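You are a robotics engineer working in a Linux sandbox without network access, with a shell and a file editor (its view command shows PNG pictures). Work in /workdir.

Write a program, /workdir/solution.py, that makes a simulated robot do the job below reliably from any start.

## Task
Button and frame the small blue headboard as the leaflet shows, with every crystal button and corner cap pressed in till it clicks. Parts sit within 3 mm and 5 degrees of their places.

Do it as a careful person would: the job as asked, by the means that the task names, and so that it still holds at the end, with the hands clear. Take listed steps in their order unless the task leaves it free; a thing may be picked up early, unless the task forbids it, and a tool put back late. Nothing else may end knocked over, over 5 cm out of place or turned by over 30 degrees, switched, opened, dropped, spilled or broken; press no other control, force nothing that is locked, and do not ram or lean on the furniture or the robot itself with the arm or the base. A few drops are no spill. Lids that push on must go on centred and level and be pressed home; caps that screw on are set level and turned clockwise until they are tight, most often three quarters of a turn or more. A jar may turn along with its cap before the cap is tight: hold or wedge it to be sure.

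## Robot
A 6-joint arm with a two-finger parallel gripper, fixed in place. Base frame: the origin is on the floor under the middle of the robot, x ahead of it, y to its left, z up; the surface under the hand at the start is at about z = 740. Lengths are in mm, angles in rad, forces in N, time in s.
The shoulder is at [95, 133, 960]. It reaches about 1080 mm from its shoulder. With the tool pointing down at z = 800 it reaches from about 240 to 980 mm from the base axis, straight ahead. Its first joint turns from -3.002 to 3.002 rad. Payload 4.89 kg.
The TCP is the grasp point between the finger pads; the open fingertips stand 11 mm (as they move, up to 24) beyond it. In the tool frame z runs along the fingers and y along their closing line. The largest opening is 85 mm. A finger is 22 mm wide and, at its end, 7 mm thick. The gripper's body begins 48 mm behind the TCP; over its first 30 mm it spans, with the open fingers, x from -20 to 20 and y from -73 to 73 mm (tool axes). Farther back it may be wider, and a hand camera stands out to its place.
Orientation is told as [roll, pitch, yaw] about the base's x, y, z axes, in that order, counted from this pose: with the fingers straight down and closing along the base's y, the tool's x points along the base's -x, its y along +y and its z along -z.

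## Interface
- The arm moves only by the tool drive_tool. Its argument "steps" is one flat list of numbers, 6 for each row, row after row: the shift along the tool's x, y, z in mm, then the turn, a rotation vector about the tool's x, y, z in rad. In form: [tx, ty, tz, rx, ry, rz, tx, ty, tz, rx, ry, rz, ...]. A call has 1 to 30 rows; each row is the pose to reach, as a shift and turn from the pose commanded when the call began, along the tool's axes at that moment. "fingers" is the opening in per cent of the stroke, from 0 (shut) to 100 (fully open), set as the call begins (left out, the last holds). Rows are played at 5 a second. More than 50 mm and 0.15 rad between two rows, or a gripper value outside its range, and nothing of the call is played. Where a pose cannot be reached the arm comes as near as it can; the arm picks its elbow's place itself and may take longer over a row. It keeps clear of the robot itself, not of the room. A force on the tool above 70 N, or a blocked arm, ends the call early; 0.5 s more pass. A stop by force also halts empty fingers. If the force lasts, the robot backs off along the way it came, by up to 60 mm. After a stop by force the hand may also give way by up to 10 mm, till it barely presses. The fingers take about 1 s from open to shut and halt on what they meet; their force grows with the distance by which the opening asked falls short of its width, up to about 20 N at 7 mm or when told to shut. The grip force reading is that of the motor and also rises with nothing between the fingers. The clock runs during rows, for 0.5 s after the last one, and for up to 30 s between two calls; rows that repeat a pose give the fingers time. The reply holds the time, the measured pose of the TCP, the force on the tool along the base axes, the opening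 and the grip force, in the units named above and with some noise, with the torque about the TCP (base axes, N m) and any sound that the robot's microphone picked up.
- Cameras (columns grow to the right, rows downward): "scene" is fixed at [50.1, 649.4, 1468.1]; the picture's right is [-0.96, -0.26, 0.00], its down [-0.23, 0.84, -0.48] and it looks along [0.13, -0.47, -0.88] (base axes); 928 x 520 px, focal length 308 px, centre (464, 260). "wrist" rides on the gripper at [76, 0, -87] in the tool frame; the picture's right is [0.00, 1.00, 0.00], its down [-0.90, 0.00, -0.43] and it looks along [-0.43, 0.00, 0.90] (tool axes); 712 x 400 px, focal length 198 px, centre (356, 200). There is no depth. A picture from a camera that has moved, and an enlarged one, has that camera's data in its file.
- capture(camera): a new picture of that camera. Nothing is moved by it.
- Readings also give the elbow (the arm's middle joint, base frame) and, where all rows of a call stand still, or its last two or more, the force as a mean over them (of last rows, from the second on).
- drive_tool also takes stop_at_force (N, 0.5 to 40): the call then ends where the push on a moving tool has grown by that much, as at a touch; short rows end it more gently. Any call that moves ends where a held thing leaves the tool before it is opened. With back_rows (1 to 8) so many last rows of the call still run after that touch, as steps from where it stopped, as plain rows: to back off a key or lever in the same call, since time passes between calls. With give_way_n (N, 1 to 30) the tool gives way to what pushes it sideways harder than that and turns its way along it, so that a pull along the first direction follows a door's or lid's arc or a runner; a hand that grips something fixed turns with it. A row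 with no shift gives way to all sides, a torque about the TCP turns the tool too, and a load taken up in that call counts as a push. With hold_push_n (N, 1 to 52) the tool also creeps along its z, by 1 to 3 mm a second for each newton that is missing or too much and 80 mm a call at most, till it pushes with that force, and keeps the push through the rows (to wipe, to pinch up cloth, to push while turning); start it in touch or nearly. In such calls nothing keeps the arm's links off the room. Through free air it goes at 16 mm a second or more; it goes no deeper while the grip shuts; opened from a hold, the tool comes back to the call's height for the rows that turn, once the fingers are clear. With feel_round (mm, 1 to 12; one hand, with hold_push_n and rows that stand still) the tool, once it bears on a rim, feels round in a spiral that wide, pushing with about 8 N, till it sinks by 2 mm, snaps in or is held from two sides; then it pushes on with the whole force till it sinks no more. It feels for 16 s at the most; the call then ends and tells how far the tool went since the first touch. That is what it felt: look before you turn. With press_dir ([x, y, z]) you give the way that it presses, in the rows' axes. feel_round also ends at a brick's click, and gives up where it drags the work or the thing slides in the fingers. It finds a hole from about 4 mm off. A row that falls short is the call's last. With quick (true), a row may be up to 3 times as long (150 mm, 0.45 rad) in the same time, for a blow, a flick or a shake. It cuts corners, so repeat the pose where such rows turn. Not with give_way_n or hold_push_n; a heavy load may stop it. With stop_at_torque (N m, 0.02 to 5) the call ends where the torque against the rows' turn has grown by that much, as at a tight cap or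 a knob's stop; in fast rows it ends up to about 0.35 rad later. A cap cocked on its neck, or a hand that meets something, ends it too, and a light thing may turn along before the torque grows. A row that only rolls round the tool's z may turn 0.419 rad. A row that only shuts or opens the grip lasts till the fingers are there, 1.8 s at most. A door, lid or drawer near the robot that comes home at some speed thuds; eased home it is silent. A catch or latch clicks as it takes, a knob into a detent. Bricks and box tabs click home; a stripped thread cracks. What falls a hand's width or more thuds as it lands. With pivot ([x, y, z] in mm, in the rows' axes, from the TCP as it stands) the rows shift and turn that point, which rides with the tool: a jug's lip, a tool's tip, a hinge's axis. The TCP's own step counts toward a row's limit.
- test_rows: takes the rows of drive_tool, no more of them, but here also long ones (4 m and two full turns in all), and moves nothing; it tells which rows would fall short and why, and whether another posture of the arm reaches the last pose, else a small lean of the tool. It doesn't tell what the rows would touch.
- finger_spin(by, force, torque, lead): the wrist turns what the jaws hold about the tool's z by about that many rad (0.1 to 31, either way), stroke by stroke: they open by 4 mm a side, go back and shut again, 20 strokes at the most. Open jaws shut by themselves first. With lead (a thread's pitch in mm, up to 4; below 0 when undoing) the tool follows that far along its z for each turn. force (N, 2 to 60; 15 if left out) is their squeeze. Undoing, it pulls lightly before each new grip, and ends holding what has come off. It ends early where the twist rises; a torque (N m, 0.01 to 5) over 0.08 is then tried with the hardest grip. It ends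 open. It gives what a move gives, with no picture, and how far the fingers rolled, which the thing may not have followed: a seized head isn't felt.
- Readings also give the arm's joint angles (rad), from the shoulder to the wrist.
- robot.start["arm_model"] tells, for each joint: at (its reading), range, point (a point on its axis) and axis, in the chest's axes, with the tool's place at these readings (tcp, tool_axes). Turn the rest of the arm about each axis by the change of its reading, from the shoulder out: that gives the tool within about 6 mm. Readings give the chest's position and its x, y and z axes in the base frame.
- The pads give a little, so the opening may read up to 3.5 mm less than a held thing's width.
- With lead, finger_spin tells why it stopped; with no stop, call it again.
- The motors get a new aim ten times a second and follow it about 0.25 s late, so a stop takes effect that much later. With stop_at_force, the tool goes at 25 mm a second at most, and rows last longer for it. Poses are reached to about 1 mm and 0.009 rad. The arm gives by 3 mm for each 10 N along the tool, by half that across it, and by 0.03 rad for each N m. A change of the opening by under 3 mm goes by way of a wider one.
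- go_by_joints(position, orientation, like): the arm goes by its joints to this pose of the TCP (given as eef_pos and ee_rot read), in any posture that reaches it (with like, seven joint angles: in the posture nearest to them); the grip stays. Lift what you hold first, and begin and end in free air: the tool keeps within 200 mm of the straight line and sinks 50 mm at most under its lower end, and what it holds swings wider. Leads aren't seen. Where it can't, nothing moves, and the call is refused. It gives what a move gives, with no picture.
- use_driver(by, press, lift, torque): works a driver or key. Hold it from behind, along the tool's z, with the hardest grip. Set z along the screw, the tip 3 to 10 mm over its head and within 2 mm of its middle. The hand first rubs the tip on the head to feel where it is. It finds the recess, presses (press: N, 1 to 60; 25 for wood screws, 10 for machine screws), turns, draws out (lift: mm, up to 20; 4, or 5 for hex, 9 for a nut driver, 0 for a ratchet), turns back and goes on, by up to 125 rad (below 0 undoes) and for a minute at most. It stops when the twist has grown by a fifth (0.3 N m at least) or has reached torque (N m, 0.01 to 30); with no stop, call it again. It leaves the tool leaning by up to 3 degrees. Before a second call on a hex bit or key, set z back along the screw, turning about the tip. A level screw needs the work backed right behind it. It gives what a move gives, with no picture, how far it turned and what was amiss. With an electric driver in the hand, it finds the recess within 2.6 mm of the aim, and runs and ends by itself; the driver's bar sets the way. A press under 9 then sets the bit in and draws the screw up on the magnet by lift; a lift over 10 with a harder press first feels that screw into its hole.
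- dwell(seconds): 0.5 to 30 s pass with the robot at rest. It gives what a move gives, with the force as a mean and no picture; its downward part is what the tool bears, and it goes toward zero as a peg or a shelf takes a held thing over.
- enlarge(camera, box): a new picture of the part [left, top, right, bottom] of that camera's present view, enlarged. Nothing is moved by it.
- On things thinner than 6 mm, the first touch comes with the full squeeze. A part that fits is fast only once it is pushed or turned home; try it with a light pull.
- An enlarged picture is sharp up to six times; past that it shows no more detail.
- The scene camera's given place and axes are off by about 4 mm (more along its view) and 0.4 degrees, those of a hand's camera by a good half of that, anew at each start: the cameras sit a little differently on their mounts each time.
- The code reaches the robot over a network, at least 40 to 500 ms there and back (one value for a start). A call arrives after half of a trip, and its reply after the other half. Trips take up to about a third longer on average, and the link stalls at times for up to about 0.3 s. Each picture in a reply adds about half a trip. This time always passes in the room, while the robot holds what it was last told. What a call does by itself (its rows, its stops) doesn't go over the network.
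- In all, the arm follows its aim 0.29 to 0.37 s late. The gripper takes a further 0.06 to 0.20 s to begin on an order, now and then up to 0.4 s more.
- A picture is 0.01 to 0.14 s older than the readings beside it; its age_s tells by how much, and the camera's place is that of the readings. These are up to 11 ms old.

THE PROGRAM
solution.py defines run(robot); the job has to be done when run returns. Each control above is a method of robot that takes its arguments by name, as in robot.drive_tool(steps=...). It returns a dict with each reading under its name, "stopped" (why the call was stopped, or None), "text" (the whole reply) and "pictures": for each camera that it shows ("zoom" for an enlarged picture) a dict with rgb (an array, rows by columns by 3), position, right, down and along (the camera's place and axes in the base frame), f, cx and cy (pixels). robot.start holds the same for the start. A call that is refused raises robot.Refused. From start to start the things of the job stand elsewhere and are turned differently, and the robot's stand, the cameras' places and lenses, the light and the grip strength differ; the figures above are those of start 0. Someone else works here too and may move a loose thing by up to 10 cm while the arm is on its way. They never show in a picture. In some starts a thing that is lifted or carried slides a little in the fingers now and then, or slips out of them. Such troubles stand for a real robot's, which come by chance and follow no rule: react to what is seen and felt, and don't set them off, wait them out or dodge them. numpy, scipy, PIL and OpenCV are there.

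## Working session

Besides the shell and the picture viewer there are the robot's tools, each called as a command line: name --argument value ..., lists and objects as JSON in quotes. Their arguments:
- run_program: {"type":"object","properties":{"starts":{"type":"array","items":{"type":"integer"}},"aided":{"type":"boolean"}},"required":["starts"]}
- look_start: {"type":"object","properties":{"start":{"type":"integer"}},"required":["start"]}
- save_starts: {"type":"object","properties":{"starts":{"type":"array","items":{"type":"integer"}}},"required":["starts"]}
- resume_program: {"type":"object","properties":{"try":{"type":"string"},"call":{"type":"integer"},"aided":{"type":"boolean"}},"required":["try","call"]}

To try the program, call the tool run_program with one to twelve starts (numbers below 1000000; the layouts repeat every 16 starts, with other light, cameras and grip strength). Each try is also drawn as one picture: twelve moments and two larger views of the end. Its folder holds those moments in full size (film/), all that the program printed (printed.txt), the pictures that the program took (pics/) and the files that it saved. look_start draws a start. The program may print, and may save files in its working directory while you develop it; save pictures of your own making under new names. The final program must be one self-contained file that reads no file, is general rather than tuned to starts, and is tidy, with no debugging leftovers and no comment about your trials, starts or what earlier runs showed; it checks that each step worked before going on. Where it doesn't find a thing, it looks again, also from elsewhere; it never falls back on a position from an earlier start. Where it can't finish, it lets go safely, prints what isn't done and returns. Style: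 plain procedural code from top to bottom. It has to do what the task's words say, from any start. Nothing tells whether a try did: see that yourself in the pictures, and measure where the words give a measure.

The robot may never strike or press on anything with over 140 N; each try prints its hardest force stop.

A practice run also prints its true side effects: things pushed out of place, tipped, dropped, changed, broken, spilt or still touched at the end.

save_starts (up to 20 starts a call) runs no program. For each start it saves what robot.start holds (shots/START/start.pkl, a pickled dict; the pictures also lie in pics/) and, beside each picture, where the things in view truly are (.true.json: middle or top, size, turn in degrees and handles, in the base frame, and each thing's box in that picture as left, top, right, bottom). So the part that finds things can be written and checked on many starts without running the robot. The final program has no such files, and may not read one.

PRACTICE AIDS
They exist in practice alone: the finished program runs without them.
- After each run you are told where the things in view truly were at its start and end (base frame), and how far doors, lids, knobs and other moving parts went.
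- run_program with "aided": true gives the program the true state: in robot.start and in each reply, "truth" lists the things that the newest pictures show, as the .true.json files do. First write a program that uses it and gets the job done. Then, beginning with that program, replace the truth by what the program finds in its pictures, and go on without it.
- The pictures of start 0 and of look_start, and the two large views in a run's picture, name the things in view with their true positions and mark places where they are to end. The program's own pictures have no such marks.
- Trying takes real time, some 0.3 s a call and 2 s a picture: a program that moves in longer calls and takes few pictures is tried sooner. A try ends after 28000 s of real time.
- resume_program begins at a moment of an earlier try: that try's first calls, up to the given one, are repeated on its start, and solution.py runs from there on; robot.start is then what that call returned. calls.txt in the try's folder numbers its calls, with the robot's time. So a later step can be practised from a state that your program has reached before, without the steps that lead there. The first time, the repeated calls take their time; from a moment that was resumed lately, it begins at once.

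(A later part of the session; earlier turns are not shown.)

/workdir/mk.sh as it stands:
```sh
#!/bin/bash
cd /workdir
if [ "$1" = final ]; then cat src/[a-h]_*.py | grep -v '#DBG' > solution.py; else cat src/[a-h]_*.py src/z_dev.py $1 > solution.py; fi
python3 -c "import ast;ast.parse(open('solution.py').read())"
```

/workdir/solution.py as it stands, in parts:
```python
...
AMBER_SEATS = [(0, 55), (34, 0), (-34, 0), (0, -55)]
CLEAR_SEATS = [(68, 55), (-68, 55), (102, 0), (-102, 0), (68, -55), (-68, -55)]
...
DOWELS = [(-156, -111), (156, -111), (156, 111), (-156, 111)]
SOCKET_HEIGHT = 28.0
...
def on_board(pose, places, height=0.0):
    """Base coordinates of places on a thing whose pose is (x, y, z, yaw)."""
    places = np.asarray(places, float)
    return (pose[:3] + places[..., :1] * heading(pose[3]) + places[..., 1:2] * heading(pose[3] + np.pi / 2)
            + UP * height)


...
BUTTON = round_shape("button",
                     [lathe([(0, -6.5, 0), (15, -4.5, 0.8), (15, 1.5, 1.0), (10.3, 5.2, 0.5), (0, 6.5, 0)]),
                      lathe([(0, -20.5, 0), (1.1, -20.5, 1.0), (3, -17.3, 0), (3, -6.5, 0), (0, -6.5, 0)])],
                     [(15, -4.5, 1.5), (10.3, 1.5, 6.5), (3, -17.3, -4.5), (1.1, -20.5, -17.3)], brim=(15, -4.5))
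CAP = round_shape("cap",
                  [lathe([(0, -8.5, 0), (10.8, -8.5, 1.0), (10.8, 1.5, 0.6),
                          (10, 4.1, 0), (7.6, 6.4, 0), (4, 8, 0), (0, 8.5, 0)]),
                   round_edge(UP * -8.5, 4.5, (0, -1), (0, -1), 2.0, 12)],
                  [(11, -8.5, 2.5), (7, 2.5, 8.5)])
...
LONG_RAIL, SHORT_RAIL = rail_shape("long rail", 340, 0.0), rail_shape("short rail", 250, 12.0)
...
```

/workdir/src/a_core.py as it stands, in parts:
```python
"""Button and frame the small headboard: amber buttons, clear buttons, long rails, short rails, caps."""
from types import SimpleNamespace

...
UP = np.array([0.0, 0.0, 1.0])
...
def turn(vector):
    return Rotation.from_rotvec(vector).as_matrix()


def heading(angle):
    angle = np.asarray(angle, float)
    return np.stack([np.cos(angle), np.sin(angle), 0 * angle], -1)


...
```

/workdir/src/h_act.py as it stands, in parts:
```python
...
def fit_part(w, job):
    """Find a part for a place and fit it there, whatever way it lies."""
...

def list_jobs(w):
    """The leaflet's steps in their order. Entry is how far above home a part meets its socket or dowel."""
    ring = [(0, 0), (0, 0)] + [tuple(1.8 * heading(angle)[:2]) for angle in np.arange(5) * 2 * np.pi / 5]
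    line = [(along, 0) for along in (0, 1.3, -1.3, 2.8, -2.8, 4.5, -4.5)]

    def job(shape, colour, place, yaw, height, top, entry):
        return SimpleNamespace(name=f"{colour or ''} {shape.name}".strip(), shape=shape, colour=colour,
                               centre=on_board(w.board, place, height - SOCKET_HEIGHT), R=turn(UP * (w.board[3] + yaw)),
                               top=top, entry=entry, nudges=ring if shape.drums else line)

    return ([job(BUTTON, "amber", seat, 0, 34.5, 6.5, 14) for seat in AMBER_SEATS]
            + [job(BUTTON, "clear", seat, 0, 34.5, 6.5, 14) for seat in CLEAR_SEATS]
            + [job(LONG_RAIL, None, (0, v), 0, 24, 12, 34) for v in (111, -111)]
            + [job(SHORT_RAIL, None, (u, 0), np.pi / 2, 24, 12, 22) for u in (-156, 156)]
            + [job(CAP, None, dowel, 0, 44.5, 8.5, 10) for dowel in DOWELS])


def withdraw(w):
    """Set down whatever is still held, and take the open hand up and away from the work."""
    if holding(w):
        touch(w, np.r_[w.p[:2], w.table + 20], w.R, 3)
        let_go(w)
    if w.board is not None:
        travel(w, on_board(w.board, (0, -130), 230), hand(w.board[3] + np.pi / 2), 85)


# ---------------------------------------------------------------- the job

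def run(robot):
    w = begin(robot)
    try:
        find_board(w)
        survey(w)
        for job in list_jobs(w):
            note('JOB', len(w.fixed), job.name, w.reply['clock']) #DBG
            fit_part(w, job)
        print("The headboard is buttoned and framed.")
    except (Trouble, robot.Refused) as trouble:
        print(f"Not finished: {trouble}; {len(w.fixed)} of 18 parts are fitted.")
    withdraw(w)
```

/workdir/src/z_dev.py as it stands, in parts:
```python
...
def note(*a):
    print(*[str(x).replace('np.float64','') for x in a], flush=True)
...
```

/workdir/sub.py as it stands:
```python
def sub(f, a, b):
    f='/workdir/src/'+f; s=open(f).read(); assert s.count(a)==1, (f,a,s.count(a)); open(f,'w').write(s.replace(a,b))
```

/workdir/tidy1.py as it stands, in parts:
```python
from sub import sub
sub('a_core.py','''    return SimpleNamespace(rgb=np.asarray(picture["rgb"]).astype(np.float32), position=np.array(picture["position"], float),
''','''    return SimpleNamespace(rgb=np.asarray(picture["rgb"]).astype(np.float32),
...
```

```bash
cd /workdir; python3 - <<'EOF'
from sub import sub
s=open('src/h_act.py').read()
a=s.index('def list_jobs(w):'); b=s.index('def withdraw(w):')
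s=s[:a]+'''# ---------------------------------------------------------------- the job

# The leaflet's steps in their order: the part, its colour, its place and turn on the headboard, its height above the
# table, how far its top stands above that, and how far above home it meets its socket or dowel.
STEPS = ([(BUTTON, "amber", seat, 0, 34.5, 6.5, 14) for seat in AMBER_SEATS]
         + [(BUTTON, "clear", seat, 0, 34.5, 6.5, 14) for seat in CLEAR_SEATS]
         + [(LONG_RAIL, None, (0, v), 0, 24, 12, 34) for v in (111, -111)]
         + [(SHORT_RAIL, None, (u, 0), np.pi / 2, 24, 12, 22) for u in (-156, 156)]
         + [(CAP, None, dowel, 0, 44.5, 8.5, 10) for dowel in DOWELS])


def name_of(shape, colour):
    return f"{colour} {shape.name}" if colour else shape.name


def make_job(w, shape, colour, place, yaw, height, top, entry):
    """A step in the base frame, with the small shifts to try where the part does not go in at once."""
    ring = [(0, 0), (0, 0)] + [tuple(1.8 * heading(angle)[:2]) for angle in np.arange(5) * 2 * np.pi / 5]
    line = [(along, 0) for along in (0, 1.3, -1.3, 2.8, -2.8, 4.5, -4.5)]
    return SimpleNamespace(name=name_of(shape, colour), shape=shape, colour=colour,
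                           centre=on_board(w.board, place, height - SOCKET_HEIGHT), R=turn(UP * (w.board[3] + yaw)),
                           top=top, entry=entry, nudges=ring if shape.drums else line)


'''+s[b:]
s=s.replace('''# ---------------------------------------------------------------- the job

def run(robot):''','''def run(robot):''')
s=s.replace('''        for job in list_jobs(w):
            note('JOB', len(w.fixed), job.name, w.reply['clock']) #DBG
            fit_part(w, job)
''','''        for step in STEPS:
            note('JOB', len(w.fixed), name_of(*step[:2]), w.reply['clock']) #DBG
            fit_part(w, make_job(w, *step))
''')
s=s.replace('''        print(f"Not finished: {trouble}; {len(w.fixed)} of 18 parts are fitted.")
''','''        left = Counter(name_of(*step[:2]) for step in STEPS[len(w.fixed):])
        print(f"Not finished: {trouble}. Still to fit:", ", ".join(f"{count} x {name}" for name, count in left.items()))
''')
open('src/h_act.py','w').write(s)
sub('a_core.py','from types import SimpleNamespace','from collections import Counter\nfrom types import SimpleNamespace')
open('src/z_dev.py','a').write("\ndef list_jobs(w): return [make_job(w, *s) for s in STEPS]\n")
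EOF
./mk.sh final; python3 unused.py; awk 'length>120' solution.py; tail -50 solution.py; md5sum solution.py; cp solution.py final_v1.py
```

```text
unused top ['run']
unused attrs []
            w.fixed.append(job)
            return
    raise Trouble(f"no {job.name} could be fitted")


# ---------------------------------------------------------------- the job

# The leaflet's steps in their order: the part, its colour, its place and turn on the headboard, its height above the
# table, how far its top stands above that, and how far above home it meets its socket or dowel.
STEPS = ([(BUTTON, "amber", seat, 0, 34.5, 6.5, 14) for seat in AMBER_SEATS]
         + [(BUTTON, "clear", seat, 0, 34.5, 6.5, 14) for seat in CLEAR_SEATS]
         + [(LONG_RAIL, None, (0, v), 0, 24, 12, 34) for v in (111, -111)]
         + [(SHORT_RAIL, None, (u, 0), np.pi / 2, 24, 12, 22) for u in (-156, 156)]
         + [(CAP, None, dowel, 0, 44.5, 8.5, 10) for dowel in DOWELS])


def name_of(shape, colour):
    return f"{colour} {shape.name}" if colour else shape.name


def make_job(w, shape, colour, place, yaw, height, top, entry):
    """A step in the base frame, with the small shifts to try where the part does not go in at once."""
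    ring = [(0, 0), (0, 0)] + [tuple(1.8 * heading(angle)[:2]) for angle in np.arange(5) * 2 * np.pi / 5]
    line = [(along, 0) for along in (0, 1.3, -1.3, 2.8, -2.8, 4.5, -4.5)]
    return SimpleNamespace(name=name_of(shape, colour), shape=shape, colour=colour,
                           centre=on_board(w.board, place, height - SOCKET_HEIGHT), R=turn(UP * (w.board[3] + yaw)),
                           top=top, entry=entry, nudges=ring if shape.drums else line)


def withdraw(w):
    """Set down whatever is still held, and take the open hand up and away from the work."""
    if holding(w):
        touch(w, np.r_[w.p[:2], w.table + 20], w.R, 3)
        let_go(w)
    if w.board is not None:
        travel(w, on_board(w.board, (0, -130), 230), hand(w.board[3] + np.pi / 2), 85)


def run(robot):
    w = begin(robot)
    try:
        find_board(w)
        survey(w)
        for step in STEPS:
            fit_part(w, make_job(w, *step))
        print("The headboard is buttoned and framed.")
    except (Trouble, robot.Refused) as trouble:
        left = Counter(name_of(*step[:2]) for step in STEPS[len(w.fixed):])
        print(f"Not finished: {trouble}. Still to fit:", ", ".join(f"{count} x {name}" for name, count in left.items()))
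    withdraw(w)
0c2719167c78949697b7732d6ab5d6a3  solution.py
```

run_program --starts '[96,97,98,99,100,101]' --aided false

```text
start 96: the program ran to its end; ended at 1425 s after 884 calls; force stops 0; side effects: none; picture: runs/020_start96/film.png
truly, at the start (base frame, mm): long frame rail middle [813.0, 47.0, 752.0], turned -134.0 degrees; short frame rail middle [474.0, 155.0, 752.0], turned -36.0 degrees; long frame rail middle [946.0, 58.0, 752.0], turned 38.0 degrees; short frame rail middle [790.0, 113.0, 752.0], turned 48.0 degrees; clear crystal button middle [303.0, 489.0, 754.0], turned 105.0 degrees; clear crystal button middle [221.0, 492.0, 754.0], turned -111.0 degrees; clear crystal button middle [180.0, 484.0, 754.0], turned -44.0 degrees; clear crystal button middle [188.0, 611.0, 754.0], turned -70.0 degrees; clear crystal button middle [345.0, 397.0, 754.0], turned 142.0 degrees; clear crystal button middle [272.0, 392.0, 754.0], turned 21.0 degrees; amber crystal button middle [509.0, 641.0, 754.0], turned -113.0 degrees; amber crystal button middle [291.0, 668.0, 754.0], turned -94.0 degrees; amber crystal button middle [462.0, 477.0, 754.0], turned 89.0 degrees; amber crystal button middle [574.0, 573.0, 754.0], turned 148.0 degrees; corner cap middle [258.0, 441.0, 748.0], turned -124.0 degrees; corner cap middle [128.0, 501.0, 748.0], turned -63.0 degrees
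truly, at the end (base frame, mm): long frame rail middle [511.0, 228.0, 764.0], turned -45.0 degrees; short frame rail middle [700.0, 196.0, 764.0], turned 45.0 degrees; long frame rail middle [668.0, 385.0, 764.0], turned 135.0 degrees; short frame rail middle [479.0, 417.0, 764.0], turned 45.0 degrees; clear crystal button middle [662.0, 234.0, 768.0], turned 58.0 degrees; clear crystal button middle [503.0, 316.0, 768.0], turned -131.0 degrees; clear crystal button middle [599.0, 219.0, 768.0], turned -79.0 degrees; clear crystal button middle [677.0, 297.0, 768.0], turned -115.0 degrees; clear crystal button middle [518.0, 379.0, 768.0], turned 125.0 degrees; clear crystal button middle [581.0, 393.0, 768.0], turned 9.0 degrees; amber crystal button middle [566.0, 330.0, 768.0], turned -139.0 degrees; amber crystal button middle [629.0, 345.0, 768.0], turned -138.0 degrees; amber crystal button middle [614.0, 282.0, 768.0], turned 59.0 degrees; amber crystal button middle [551.0, 267.0, 768.0], turned -102.0 degrees; corner cap middle [621.0, 117.0, 785.0], turned 143.0 degrees; corner cap middle [401.0, 339.0, 786.0], turned -80.0 degrees
The headboard is buttoned and framed.

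start 97: the program ran to its end; ended at 1229 s after 688 calls; force stops 0; side effects: none; picture: runs/020_start97/film.png
truly, at the start (base frame, mm): long frame rail middle [921.0, 191.0, 752.0], turned 45.0 degrees; short frame rail middle [806.0, 280.0, 752.0], turned -136.0 degrees; long frame rail middle [959.0, 120.0, 752.0], turned 39.0 degrees; short frame rail middle [907.0, 261.0, 752.0], turned 45.0 degrees; clear crystal button middle [223.0, 740.0, 754.0], turned -129.0 degrees; clear crystal button middle [494.0, 288.0, 754.0], turned 179.0 degrees; clear crystal button middle [375.0, 497.0, 754.0], turned -52.0 degrees; clear crystal button middle [645.0, 645.0, 754.0], turned -92.0 degrees; clear crystal button middle [311.0, 482.0, 754.0], turned 52.0 degrees; clear crystal button middle [275.0, 601.0, 754.0], turned 130.0 degrees; amber crystal button middle [416.0, 831.0, 754.0], turned 123.0 degrees; amber crystal button middle [298.0, 665.0, 754.0], turned -173.0 degrees; amber crystal button middle [510.0, 753.0, 754.0], turned 160.0 degrees; amber crystal button middle [279.0, 733.0, 754.0], turned 47.0 degrees; corner cap middle [315.0, 600.0, 748.0], turned -28.0 degrees; corner cap middle [383.0, 396.0, 748.0], turned -164.0 degrees
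truly, at the end (base frame, mm): long frame rail middle [546.0, 334.0, 764.0], turned 135.0 degrees; short frame rail middle [515.0, 523.0, 764.0], turned -135.0 degrees; long frame rail middle [703.0, 491.0, 764.0], turned 135.0 degrees; short frame rail middle [735.0, 303.0, 764.0], turned 45.0 degrees; clear crystal button middle [537.0, 422.0, 768.0], turned -174.0 degrees; clear crystal button middle [711.0, 403.0, 768.0], turned 178.0 degrees; clear crystal button middle [697.0, 340.0, 768.0], turned -85.0 degrees; clear crystal button middle [634.0, 325.0, 768.0], turned -107.0 degrees; clear crystal button middle [615.0, 499.0, 768.0], turned 37.0 degrees; clear crystal button middle [552.0, 484.0, 768.0], turned 101.0 degrees; amber crystal button middle [600.0, 436.0, 768.0], turned 90.0 degrees; amber crystal button middle [663.0, 451.0, 768.0], turned 159.0 degrees; amber crystal button middle [586.0, 373.0, 768.0], turned 131.0 degrees; amber crystal button middle [649.0, 388.0, 768.0], turned -1.0 degrees; corner cap middle [436.0, 444.0, 785.0], turned -43.0 degrees; corner cap middle [813.0, 381.0, 785.0], turned -165.0 degrees
The headboard is buttoned and framed.

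start 98: the program ran to its end; ended at 1494 s after 780 calls; force stops 0; side effects: none; picture: runs/020_start98/film.png
truly, at the start (base frame, mm): long frame rail middle [975.0, 1.0, 752.0], turned 42.0 degrees; short frame rail middle [903.0, 152.0, 752.0], turned 43.0 degrees; long frame rail middle [1068.0, -55.0, 752.0], turned 50.0 degrees; short frame rail middle [906.0, 45.0, 752.0], turned 54.0 degrees; clear crystal button middle [426.0, 698.0, 754.0], turned -46.0 degrees; clear crystal button middle [417.0, 383.0, 754.0], turned 76.0 degrees; clear crystal button middle [636.0, 505.0, 754.0], turned -152.0 degrees; clear crystal button middle [434.0, 314.0, 754.0], turned -59.0 degrees; clear crystal button middle [528.0, 665.0, 754.0], turned 3.0 degrees; clear crystal button middle [543.0, 403.0, 757.0], turned -142.0 degrees; amber crystal button middle [583.0, 447.0, 754.0], turned 57.0 degrees; amber crystal button middle [379.0, 486.0, 754.0], turned -103.0 degrees; amber crystal button middle [332.0, 339.0, 754.0], turned 28.0 degrees; amber crystal button middle [565.0, 610.0, 754.0], turned -125.0 degrees; corner cap middle [313.0, 474.0, 748.0], turned 66.0 degrees; corner cap middle [313.0, 386.0, 748.0], turned -157.0 degrees
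truly, at the end (base frame, mm): long frame rail middle [775.0, 349.0, 764.0], turned 135.0 degrees; short frame rail middle [806.0, 160.0, 764.0], turned 45.0 degrees; long frame rail middle [617.0, 192.0, 764.0], turned 135.0 degrees; short frame rail middle [585.0, 381.0, 764.0], turned 45.0 degrees; clear crystal button middle [705.0, 183.0, 768.0], turned -90.0 degrees; clear crystal button middle [768.0, 198.0, 768.0], turned 47.0 degrees; clear crystal button middle [687.0, 357.0, 768.0], turned -166.0 degrees; clear crystal button middle [783.0, 261.0, 768.0], turned -74.0 degrees; clear crystal button middle [624.0, 343.0, 768.0], turned -30.0 degrees; clear crystal button middle [609.0, 280.0, 768.0], turned -148.0 degrees; amber crystal button middle [735.0, 309.0, 768.0], turned 37.0 degrees; amber crystal button middle [672.0, 295.0, 768.0], turned -131.0 degrees; amber crystal button middle [657.0, 232.0, 768.0], turned -2.0 degrees; amber crystal button middle [720.0, 246.0, 768.0], turned -154.0 degrees; corner cap middle [507.0, 302.0, 785.0], turned 52.0 degrees; corner cap middle [664.0, 459.0, 785.0], turned -157.0 degrees
The headboard is buttoned and framed.

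start 99: the program ran to its end; ended at 1061 s after 712 calls; force stops 0; side effects: none; picture: runs/020_start99/film.png
truly, at the start (base frame, mm): long frame rail middle [911.0, 47.0, 752.0], turned 45.0 degrees; short frame rail middle [766.0, 82.0, 752.0], turned 42.0 degrees; long frame rail middle [1020.0, 31.0, 752.0], turned 40.0 degrees; short frame rail middle [886.0, 128.0, 752.0], turned -134.0 degrees; clear crystal button middle [342.0, 453.0, 754.0], turned -42.0 degrees; clear crystal button middle [477.0, 264.0, 754.0], turned 180.0 degrees; clear crystal button middle [264.0, 523.0, 754.0], turned 54.0 degrees; clear crystal button middle [433.0, 421.0, 754.0], turned -157.0 degrees; clear crystal button middle [531.0, 688.0, 754.0], turned 153.0 degrees; clear crystal button middle [587.0, 590.0, 754.0], turned 14.0 degrees; amber crystal button middle [332.0, 732.0, 750.0], turned -175.0 degrees; amber crystal button middle [307.0, 675.0, 754.0], turned 98.0 degrees; amber crystal button middle [343.0, 517.0, 754.0], turned -139.0 degrees; amber crystal button middle [445.0, 738.0, 754.0], turned -153.0 degrees; corner cap middle [447.0, 383.0, 748.0], turned -171.0 degrees; corner cap middle [675.0, 509.0, 748.0], turned -53.0 degrees
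truly, at the end (base frame, mm): long frame rail middle [738.0, 384.0, 764.0], turned 135.0 degrees; short frame rail middle [549.0, 416.0, 764.0], turned 45.0 degrees; long frame rail middle [581.0, 227.0, 764.0], turned 135.0 degrees; short frame rail middle [770.0, 196.0, 764.0], turned -135.0 degrees; clear crystal button middle [669.0, 219.0, 768.0], turned -72.0 degrees; clear crystal button middle [747.0, 297.0, 768.0], turned 178.0 degrees; clear crystal button middle [651.0, 393.0, 768.0], turned -36.0 degrees; clear crystal button middle [588.0, 378.0, 768.0], turned -175.0 degrees; clear crystal button middle [573.0, 315.0, 768.0], turned 118.0 degrees; clear crystal button middle [732.0, 234.0, 768.0], turned -20.0 degrees; amber crystal button middle [684.0, 282.0, 768.0], turned 141.0 degrees; amber crystal button middle [621.0, 267.0, 768.0], turned 54.0 degrees; amber crystal button middle [636.0, 330.0, 768.0], turned -169.0 degrees; amber crystal button middle [699.0, 345.0, 768.0], turned 178.0 degrees; corner cap middle [471.0, 338.0, 786.0], turned 175.0 degrees; corner cap middle [691.0, 117.0, 786.0], turned -70.0 degrees
The headboard is buttoned and framed.

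start 100: the program ran to its end; ended at 1177 s after 723 calls; force stops 0; side effects: none; picture: runs/020_start100/film.png
truly, at the start (base frame, mm): long frame rail middle [895.0, 0.0, 752.0], turned 49.0 degrees; short frame rail middle [651.0, 126.0, 752.0], turned 43.0 degrees; long frame rail middle [838.0, 81.0, 752.0], turned 32.0 degrees; short frame rail middle [718.0, 100.0, 752.0], turned 43.0 degrees; clear crystal button middle [365.0, 430.0, 751.0], turned -41.0 degrees; clear crystal button middle [276.0, 376.0, 754.0], turned -144.0 degrees; clear crystal button middle [239.0, 436.0, 754.0], turned -5.0 degrees; clear crystal button middle [44.0, 458.0, 754.0], turned -65.0 degrees; clear crystal button middle [544.0, 523.0, 754.0], turned -88.0 degrees; clear crystal button middle [462.0, 577.0, 754.0], turned -154.0 degrees; amber crystal button middle [243.0, 699.0, 754.0], turned -9.0 degrees; amber crystal button middle [165.0, 400.0, 754.0], turned -90.0 degrees; amber crystal button middle [137.0, 598.0, 754.0], turned 132.0 degrees; amber crystal button middle [340.0, 727.0, 754.0], turned 46.0 degrees; corner cap middle [70.0, 547.0, 748.0], turned 146.0 degrees; corner cap middle [56.0, 485.0, 748.0], turned -58.0 degrees
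truly, at the end (base frame, mm): long frame rail middle [597.0, 385.0, 764.0], turned 135.0 degrees; short frame rail middle [630.0, 196.0, 764.0], turned 45.0 degrees; long frame rail middle [440.0, 227.0, 764.0], turned -45.0 degrees; short frame rail middle [408.0, 416.0, 764.0], turned 45.0 degrees; clear crystal button middle [432.0, 315.0, 768.0], turned -130.0 degrees; clear crystal button middle [528.0, 219.0, 768.0], turned -171.0 degrees; clear crystal button middle [446.0, 378.0, 768.0], turned -23.0 degrees; clear crystal button middle [591.0, 234.0, 768.0], turned -124.0 degrees; clear crystal button middle [606.0, 297.0, 768.0], turned -103.0 degrees; clear crystal button middle [509.0, 393.0, 768.0], turned -168.0 degrees; amber crystal button middle [494.0, 330.0, 768.0], turned -53.0 degrees; amber crystal button middle [543.0, 282.0, 768.0], turned -126.0 degrees; amber crystal button middle [480.0, 267.0, 768.0], turned 73.0 degrees; amber crystal button middle [557.0, 345.0, 768.0], turned 16.0 degrees; corner cap middle [486.0, 494.0, 785.0], turned 132.0 degrees; corner cap middle [707.0, 274.0, 785.0], turned -135.0 degrees
The headboard is buttoned and framed.

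start 101: the program ran to its end; ended at 1021 s after 681 calls; force stops 0; side effects: none; picture: runs/020_start101/film.png
truly, at the start (base frame, mm): long frame rail middle [881.0, -33.0, 752.0], turned 48.0 degrees; short frame rail middle [836.0, 92.0, 752.0], turned 52.0 degrees; long frame rail middle [1027.0, -24.0, 752.0], turned 36.0 degrees; short frame rail middle [847.0, 12.0, 752.0], turned 43.0 degrees; clear crystal button middle [177.0, 433.0, 750.0], turned -131.0 degrees; clear crystal button middle [391.0, 323.0, 754.0], turned 4.0 degrees; clear crystal button middle [430.0, 379.0, 754.0], turned -124.0 degrees; clear crystal button middle [219.0, 520.0, 754.0], turned 67.0 degrees; clear crystal button middle [494.0, 607.0, 754.0], turned -92.0 degrees; clear crystal button middle [371.0, 404.0, 754.0], turned 57.0 degrees; amber crystal button middle [303.0, 330.0, 754.0], turned -136.0 degrees; amber crystal button middle [614.0, 523.0, 754.0], turned -47.0 degrees; amber crystal button middle [297.0, 590.0, 754.0], turned -118.0 degrees; amber crystal button middle [292.0, 497.0, 754.0], turned -24.0 degrees; corner cap middle [251.0, 363.0, 748.0], turned 63.0 degrees; corner cap middle [748.0, 404.0, 748.0], turned 148.0 degrees
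truly, at the end (base frame, mm): long frame rail middle [580.0, 157.0, 764.0], turned 135.0 degrees; short frame rail middle [769.0, 124.0, 764.0], turned 45.0 degrees; long frame rail middle [739.0, 313.0, 764.0], turned 134.0 degrees; short frame rail middle [551.0, 346.0, 764.0], turned 45.0 degrees; clear crystal button middle [573.0, 245.0, 768.0], turned 55.0 degrees; clear crystal button middle [747.0, 226.0, 768.0], turned -11.0 degrees; clear crystal button middle [651.0, 322.0, 768.0], turned -139.0 degrees; clear crystal button middle [731.0, 163.0, 768.0], turned 9.0 degrees; clear crystal button middle [588.0, 308.0, 768.0], turned -122.0 degrees; clear crystal button middle [668.0, 148.0, 768.0], turned 26.0 degrees; amber crystal button middle [621.0, 197.0, 768.0], turned -168.0 degrees; amber crystal button middle [699.0, 274.0, 768.0], turned -63.0 degrees; amber crystal button middle [636.0, 260.0, 768.0], turned -169.0 degrees; amber crystal button middle [684.0, 211.0, 768.0], turned -66.0 degrees; corner cap middle [848.0, 202.0, 786.0], turned 1.0 degrees; corner cap middle [691.0, 46.0, 786.0], turned 133.0 degrees
The headboard is buttoned and framed.
```

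View /workdir/runs/020_start96/film.png

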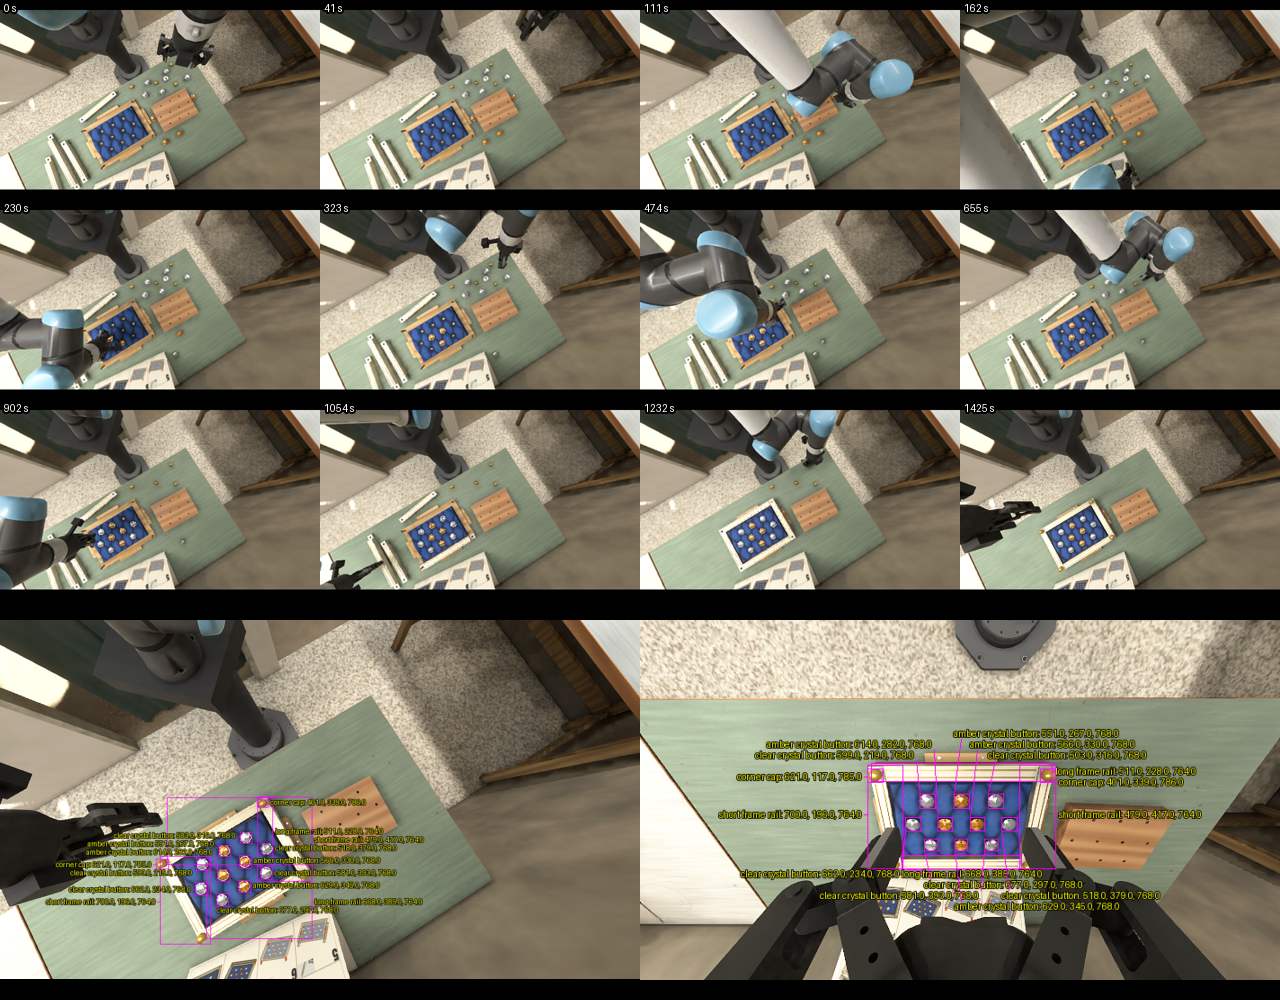

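```bash
cd /workdir; ls runs/020_start96; ls runs/020_start96/film; head -c 1500 runs/020_start96/calls.txt; echo; grep -ciE "snap|click" runs/020_start*/calls.txt; grep -iE "heard|thud|left the tool" runs/020_start96/calls.txt | head -30
```

```text
calls.txt
film
film.png
pics
printed.txt
solution.py
00_0s.png
01_41s.png
02_111s.png
03_162s.png
04_230s.png
05_323s.png
06_474s.png
07_655s.png
08_902s.png
09_1054s.png
10_1232s.png
11_1425s.png
1 3.4 s drive_tool
2 3.6 s enlarge
3 7.4 s drive_tool
4 7.6 s enlarge
5 10.0 s drive_tool
6 10.2 s enlarge
7 16.2 s drive_tool
8 16.4 s enlarge
9 18.8 s drive_tool
10 19.0 s enlarge
11 22.8 s drive_tool
12 23.0 s enlarge
13 28.6 s drive_tool
14 28.9 s enlarge
15 31.0 s drive_tool
16 31.3 s enlarge
17 33.4 s drive_tool
18 33.6 s enlarge
19 35.8 s drive_tool
20 36.0 s enlarge
21 38.2 s drive_tool
22 38.4 s enlarge
23 40.8 s drive_tool
24 41.0 s enlarge
25 43.0 s drive_tool
26 43.3 s enlarge
27 45.7 s drive_tool
28 45.9 s enlarge
29 48.3 s drive_tool
30 48.5 s enlarge
31 51.0 s drive_tool
32 51.1 s enlarge
33 53.5 s drive_tool
34 53.7 s enlarge
35 55.6 s drive_tool
36 55.8 s enlarge
37 57.8 s drive_tool
38 58.0 s enlarge
39 60.4 s drive_tool
40 60.6 s enlarge
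41 62.8 s drive_tool
42 63.0 s enlarge
43 65.2 s drive_tool
44 65.5 s enlarge
45 67.6 s drive_tool
46 67.8 s enlarge
47 100.0 s drive_tool
48 100.2 s enlarge
49 103.1 s drive_tool
50 103.3 s enlarge
51 110.7 s drive_tool
52 111.7 s drive_tool
53 112.8 s drive_tool
54 113.8 s drive_tool
55 114.8 s drive_tool
56 115.0 s enlarge
57 116.5 s drive_tool
58 117.5 s drive_tool
59 118.5 s drive_tool
60 119.5 s drive_tool
61 121.6 s drive_tool
62 122.6 s drive_tool
63 123.7 s drive_tool
64 124.7 s drive_tool
65 125.7 s drive_tool
66 127.7 s drive_tool
67 129.7 s drive_tool
68 134.4 s drive_tool
69 134.7 s enlarge
70 136.6 s drive_tool
71 137.6 s drive_tool
72 138.6 s drive_tool
73 139.6 s drive_tool
74 142.1 s drive_tool
75 143.7 s d
runs/020_start100/calls.txt:0
runs/020_start101/calls.txt:0
runs/020_start96/calls.txt:0
runs/020_start97/calls.txt:0
runs/020_start98/calls.txt:0
runs/020_start99/calls.txt:0
```

```bash
cd /workdir; cat > ends.py <<'EOF'
import sys,glob,json,cv2,numpy as np
tiles=[]
for d in sys.argv[1:]:
    im=cv2.imread(sorted(glob.glob(d+'/film/*.png'))[-1])
    b=im.astype(float)+4
    m=((b[...,0]>1.5*b[...,2])&(b[...,0]>1.2*b[...,1])).astype(np.uint8)
    m=cv2.morphologyEx(m,cv2.MORPH_CLOSE,np.ones((15,15)))
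    n,l,s,c=cv2.connectedComponentsWithStats(m); k=1+s[1:,4].argmax(); x,y=c[k]
    r=int(max(s[k,2],s[k,3])*0.85)
    t=cv2.getRectSubPix(im,(2*r,2*r),(float(x),float(y)))
    t=cv2.resize(t,(440,440),interpolation=cv2.INTER_CUBIC)
    cv2.putText(t,d.split('start')[-1],(5,25),0,0.8,(0,0,255),2); tiles.append(t)
while len(tiles)%3: tiles.append(np.zeros_like(tiles[0]))
cv2.imwrite('ends.png',np.vstack([np.hstack(tiles[i:i+3]) for i in range(0,len(tiles),3)]))
print(im.shape)
EOF
python3 ends.py runs/020_start96 runs/020_start97 runs/020_start98 runs/020_start99 runs/020_start100 runs/020_start101
```

```text
(400, 640, 3)
```

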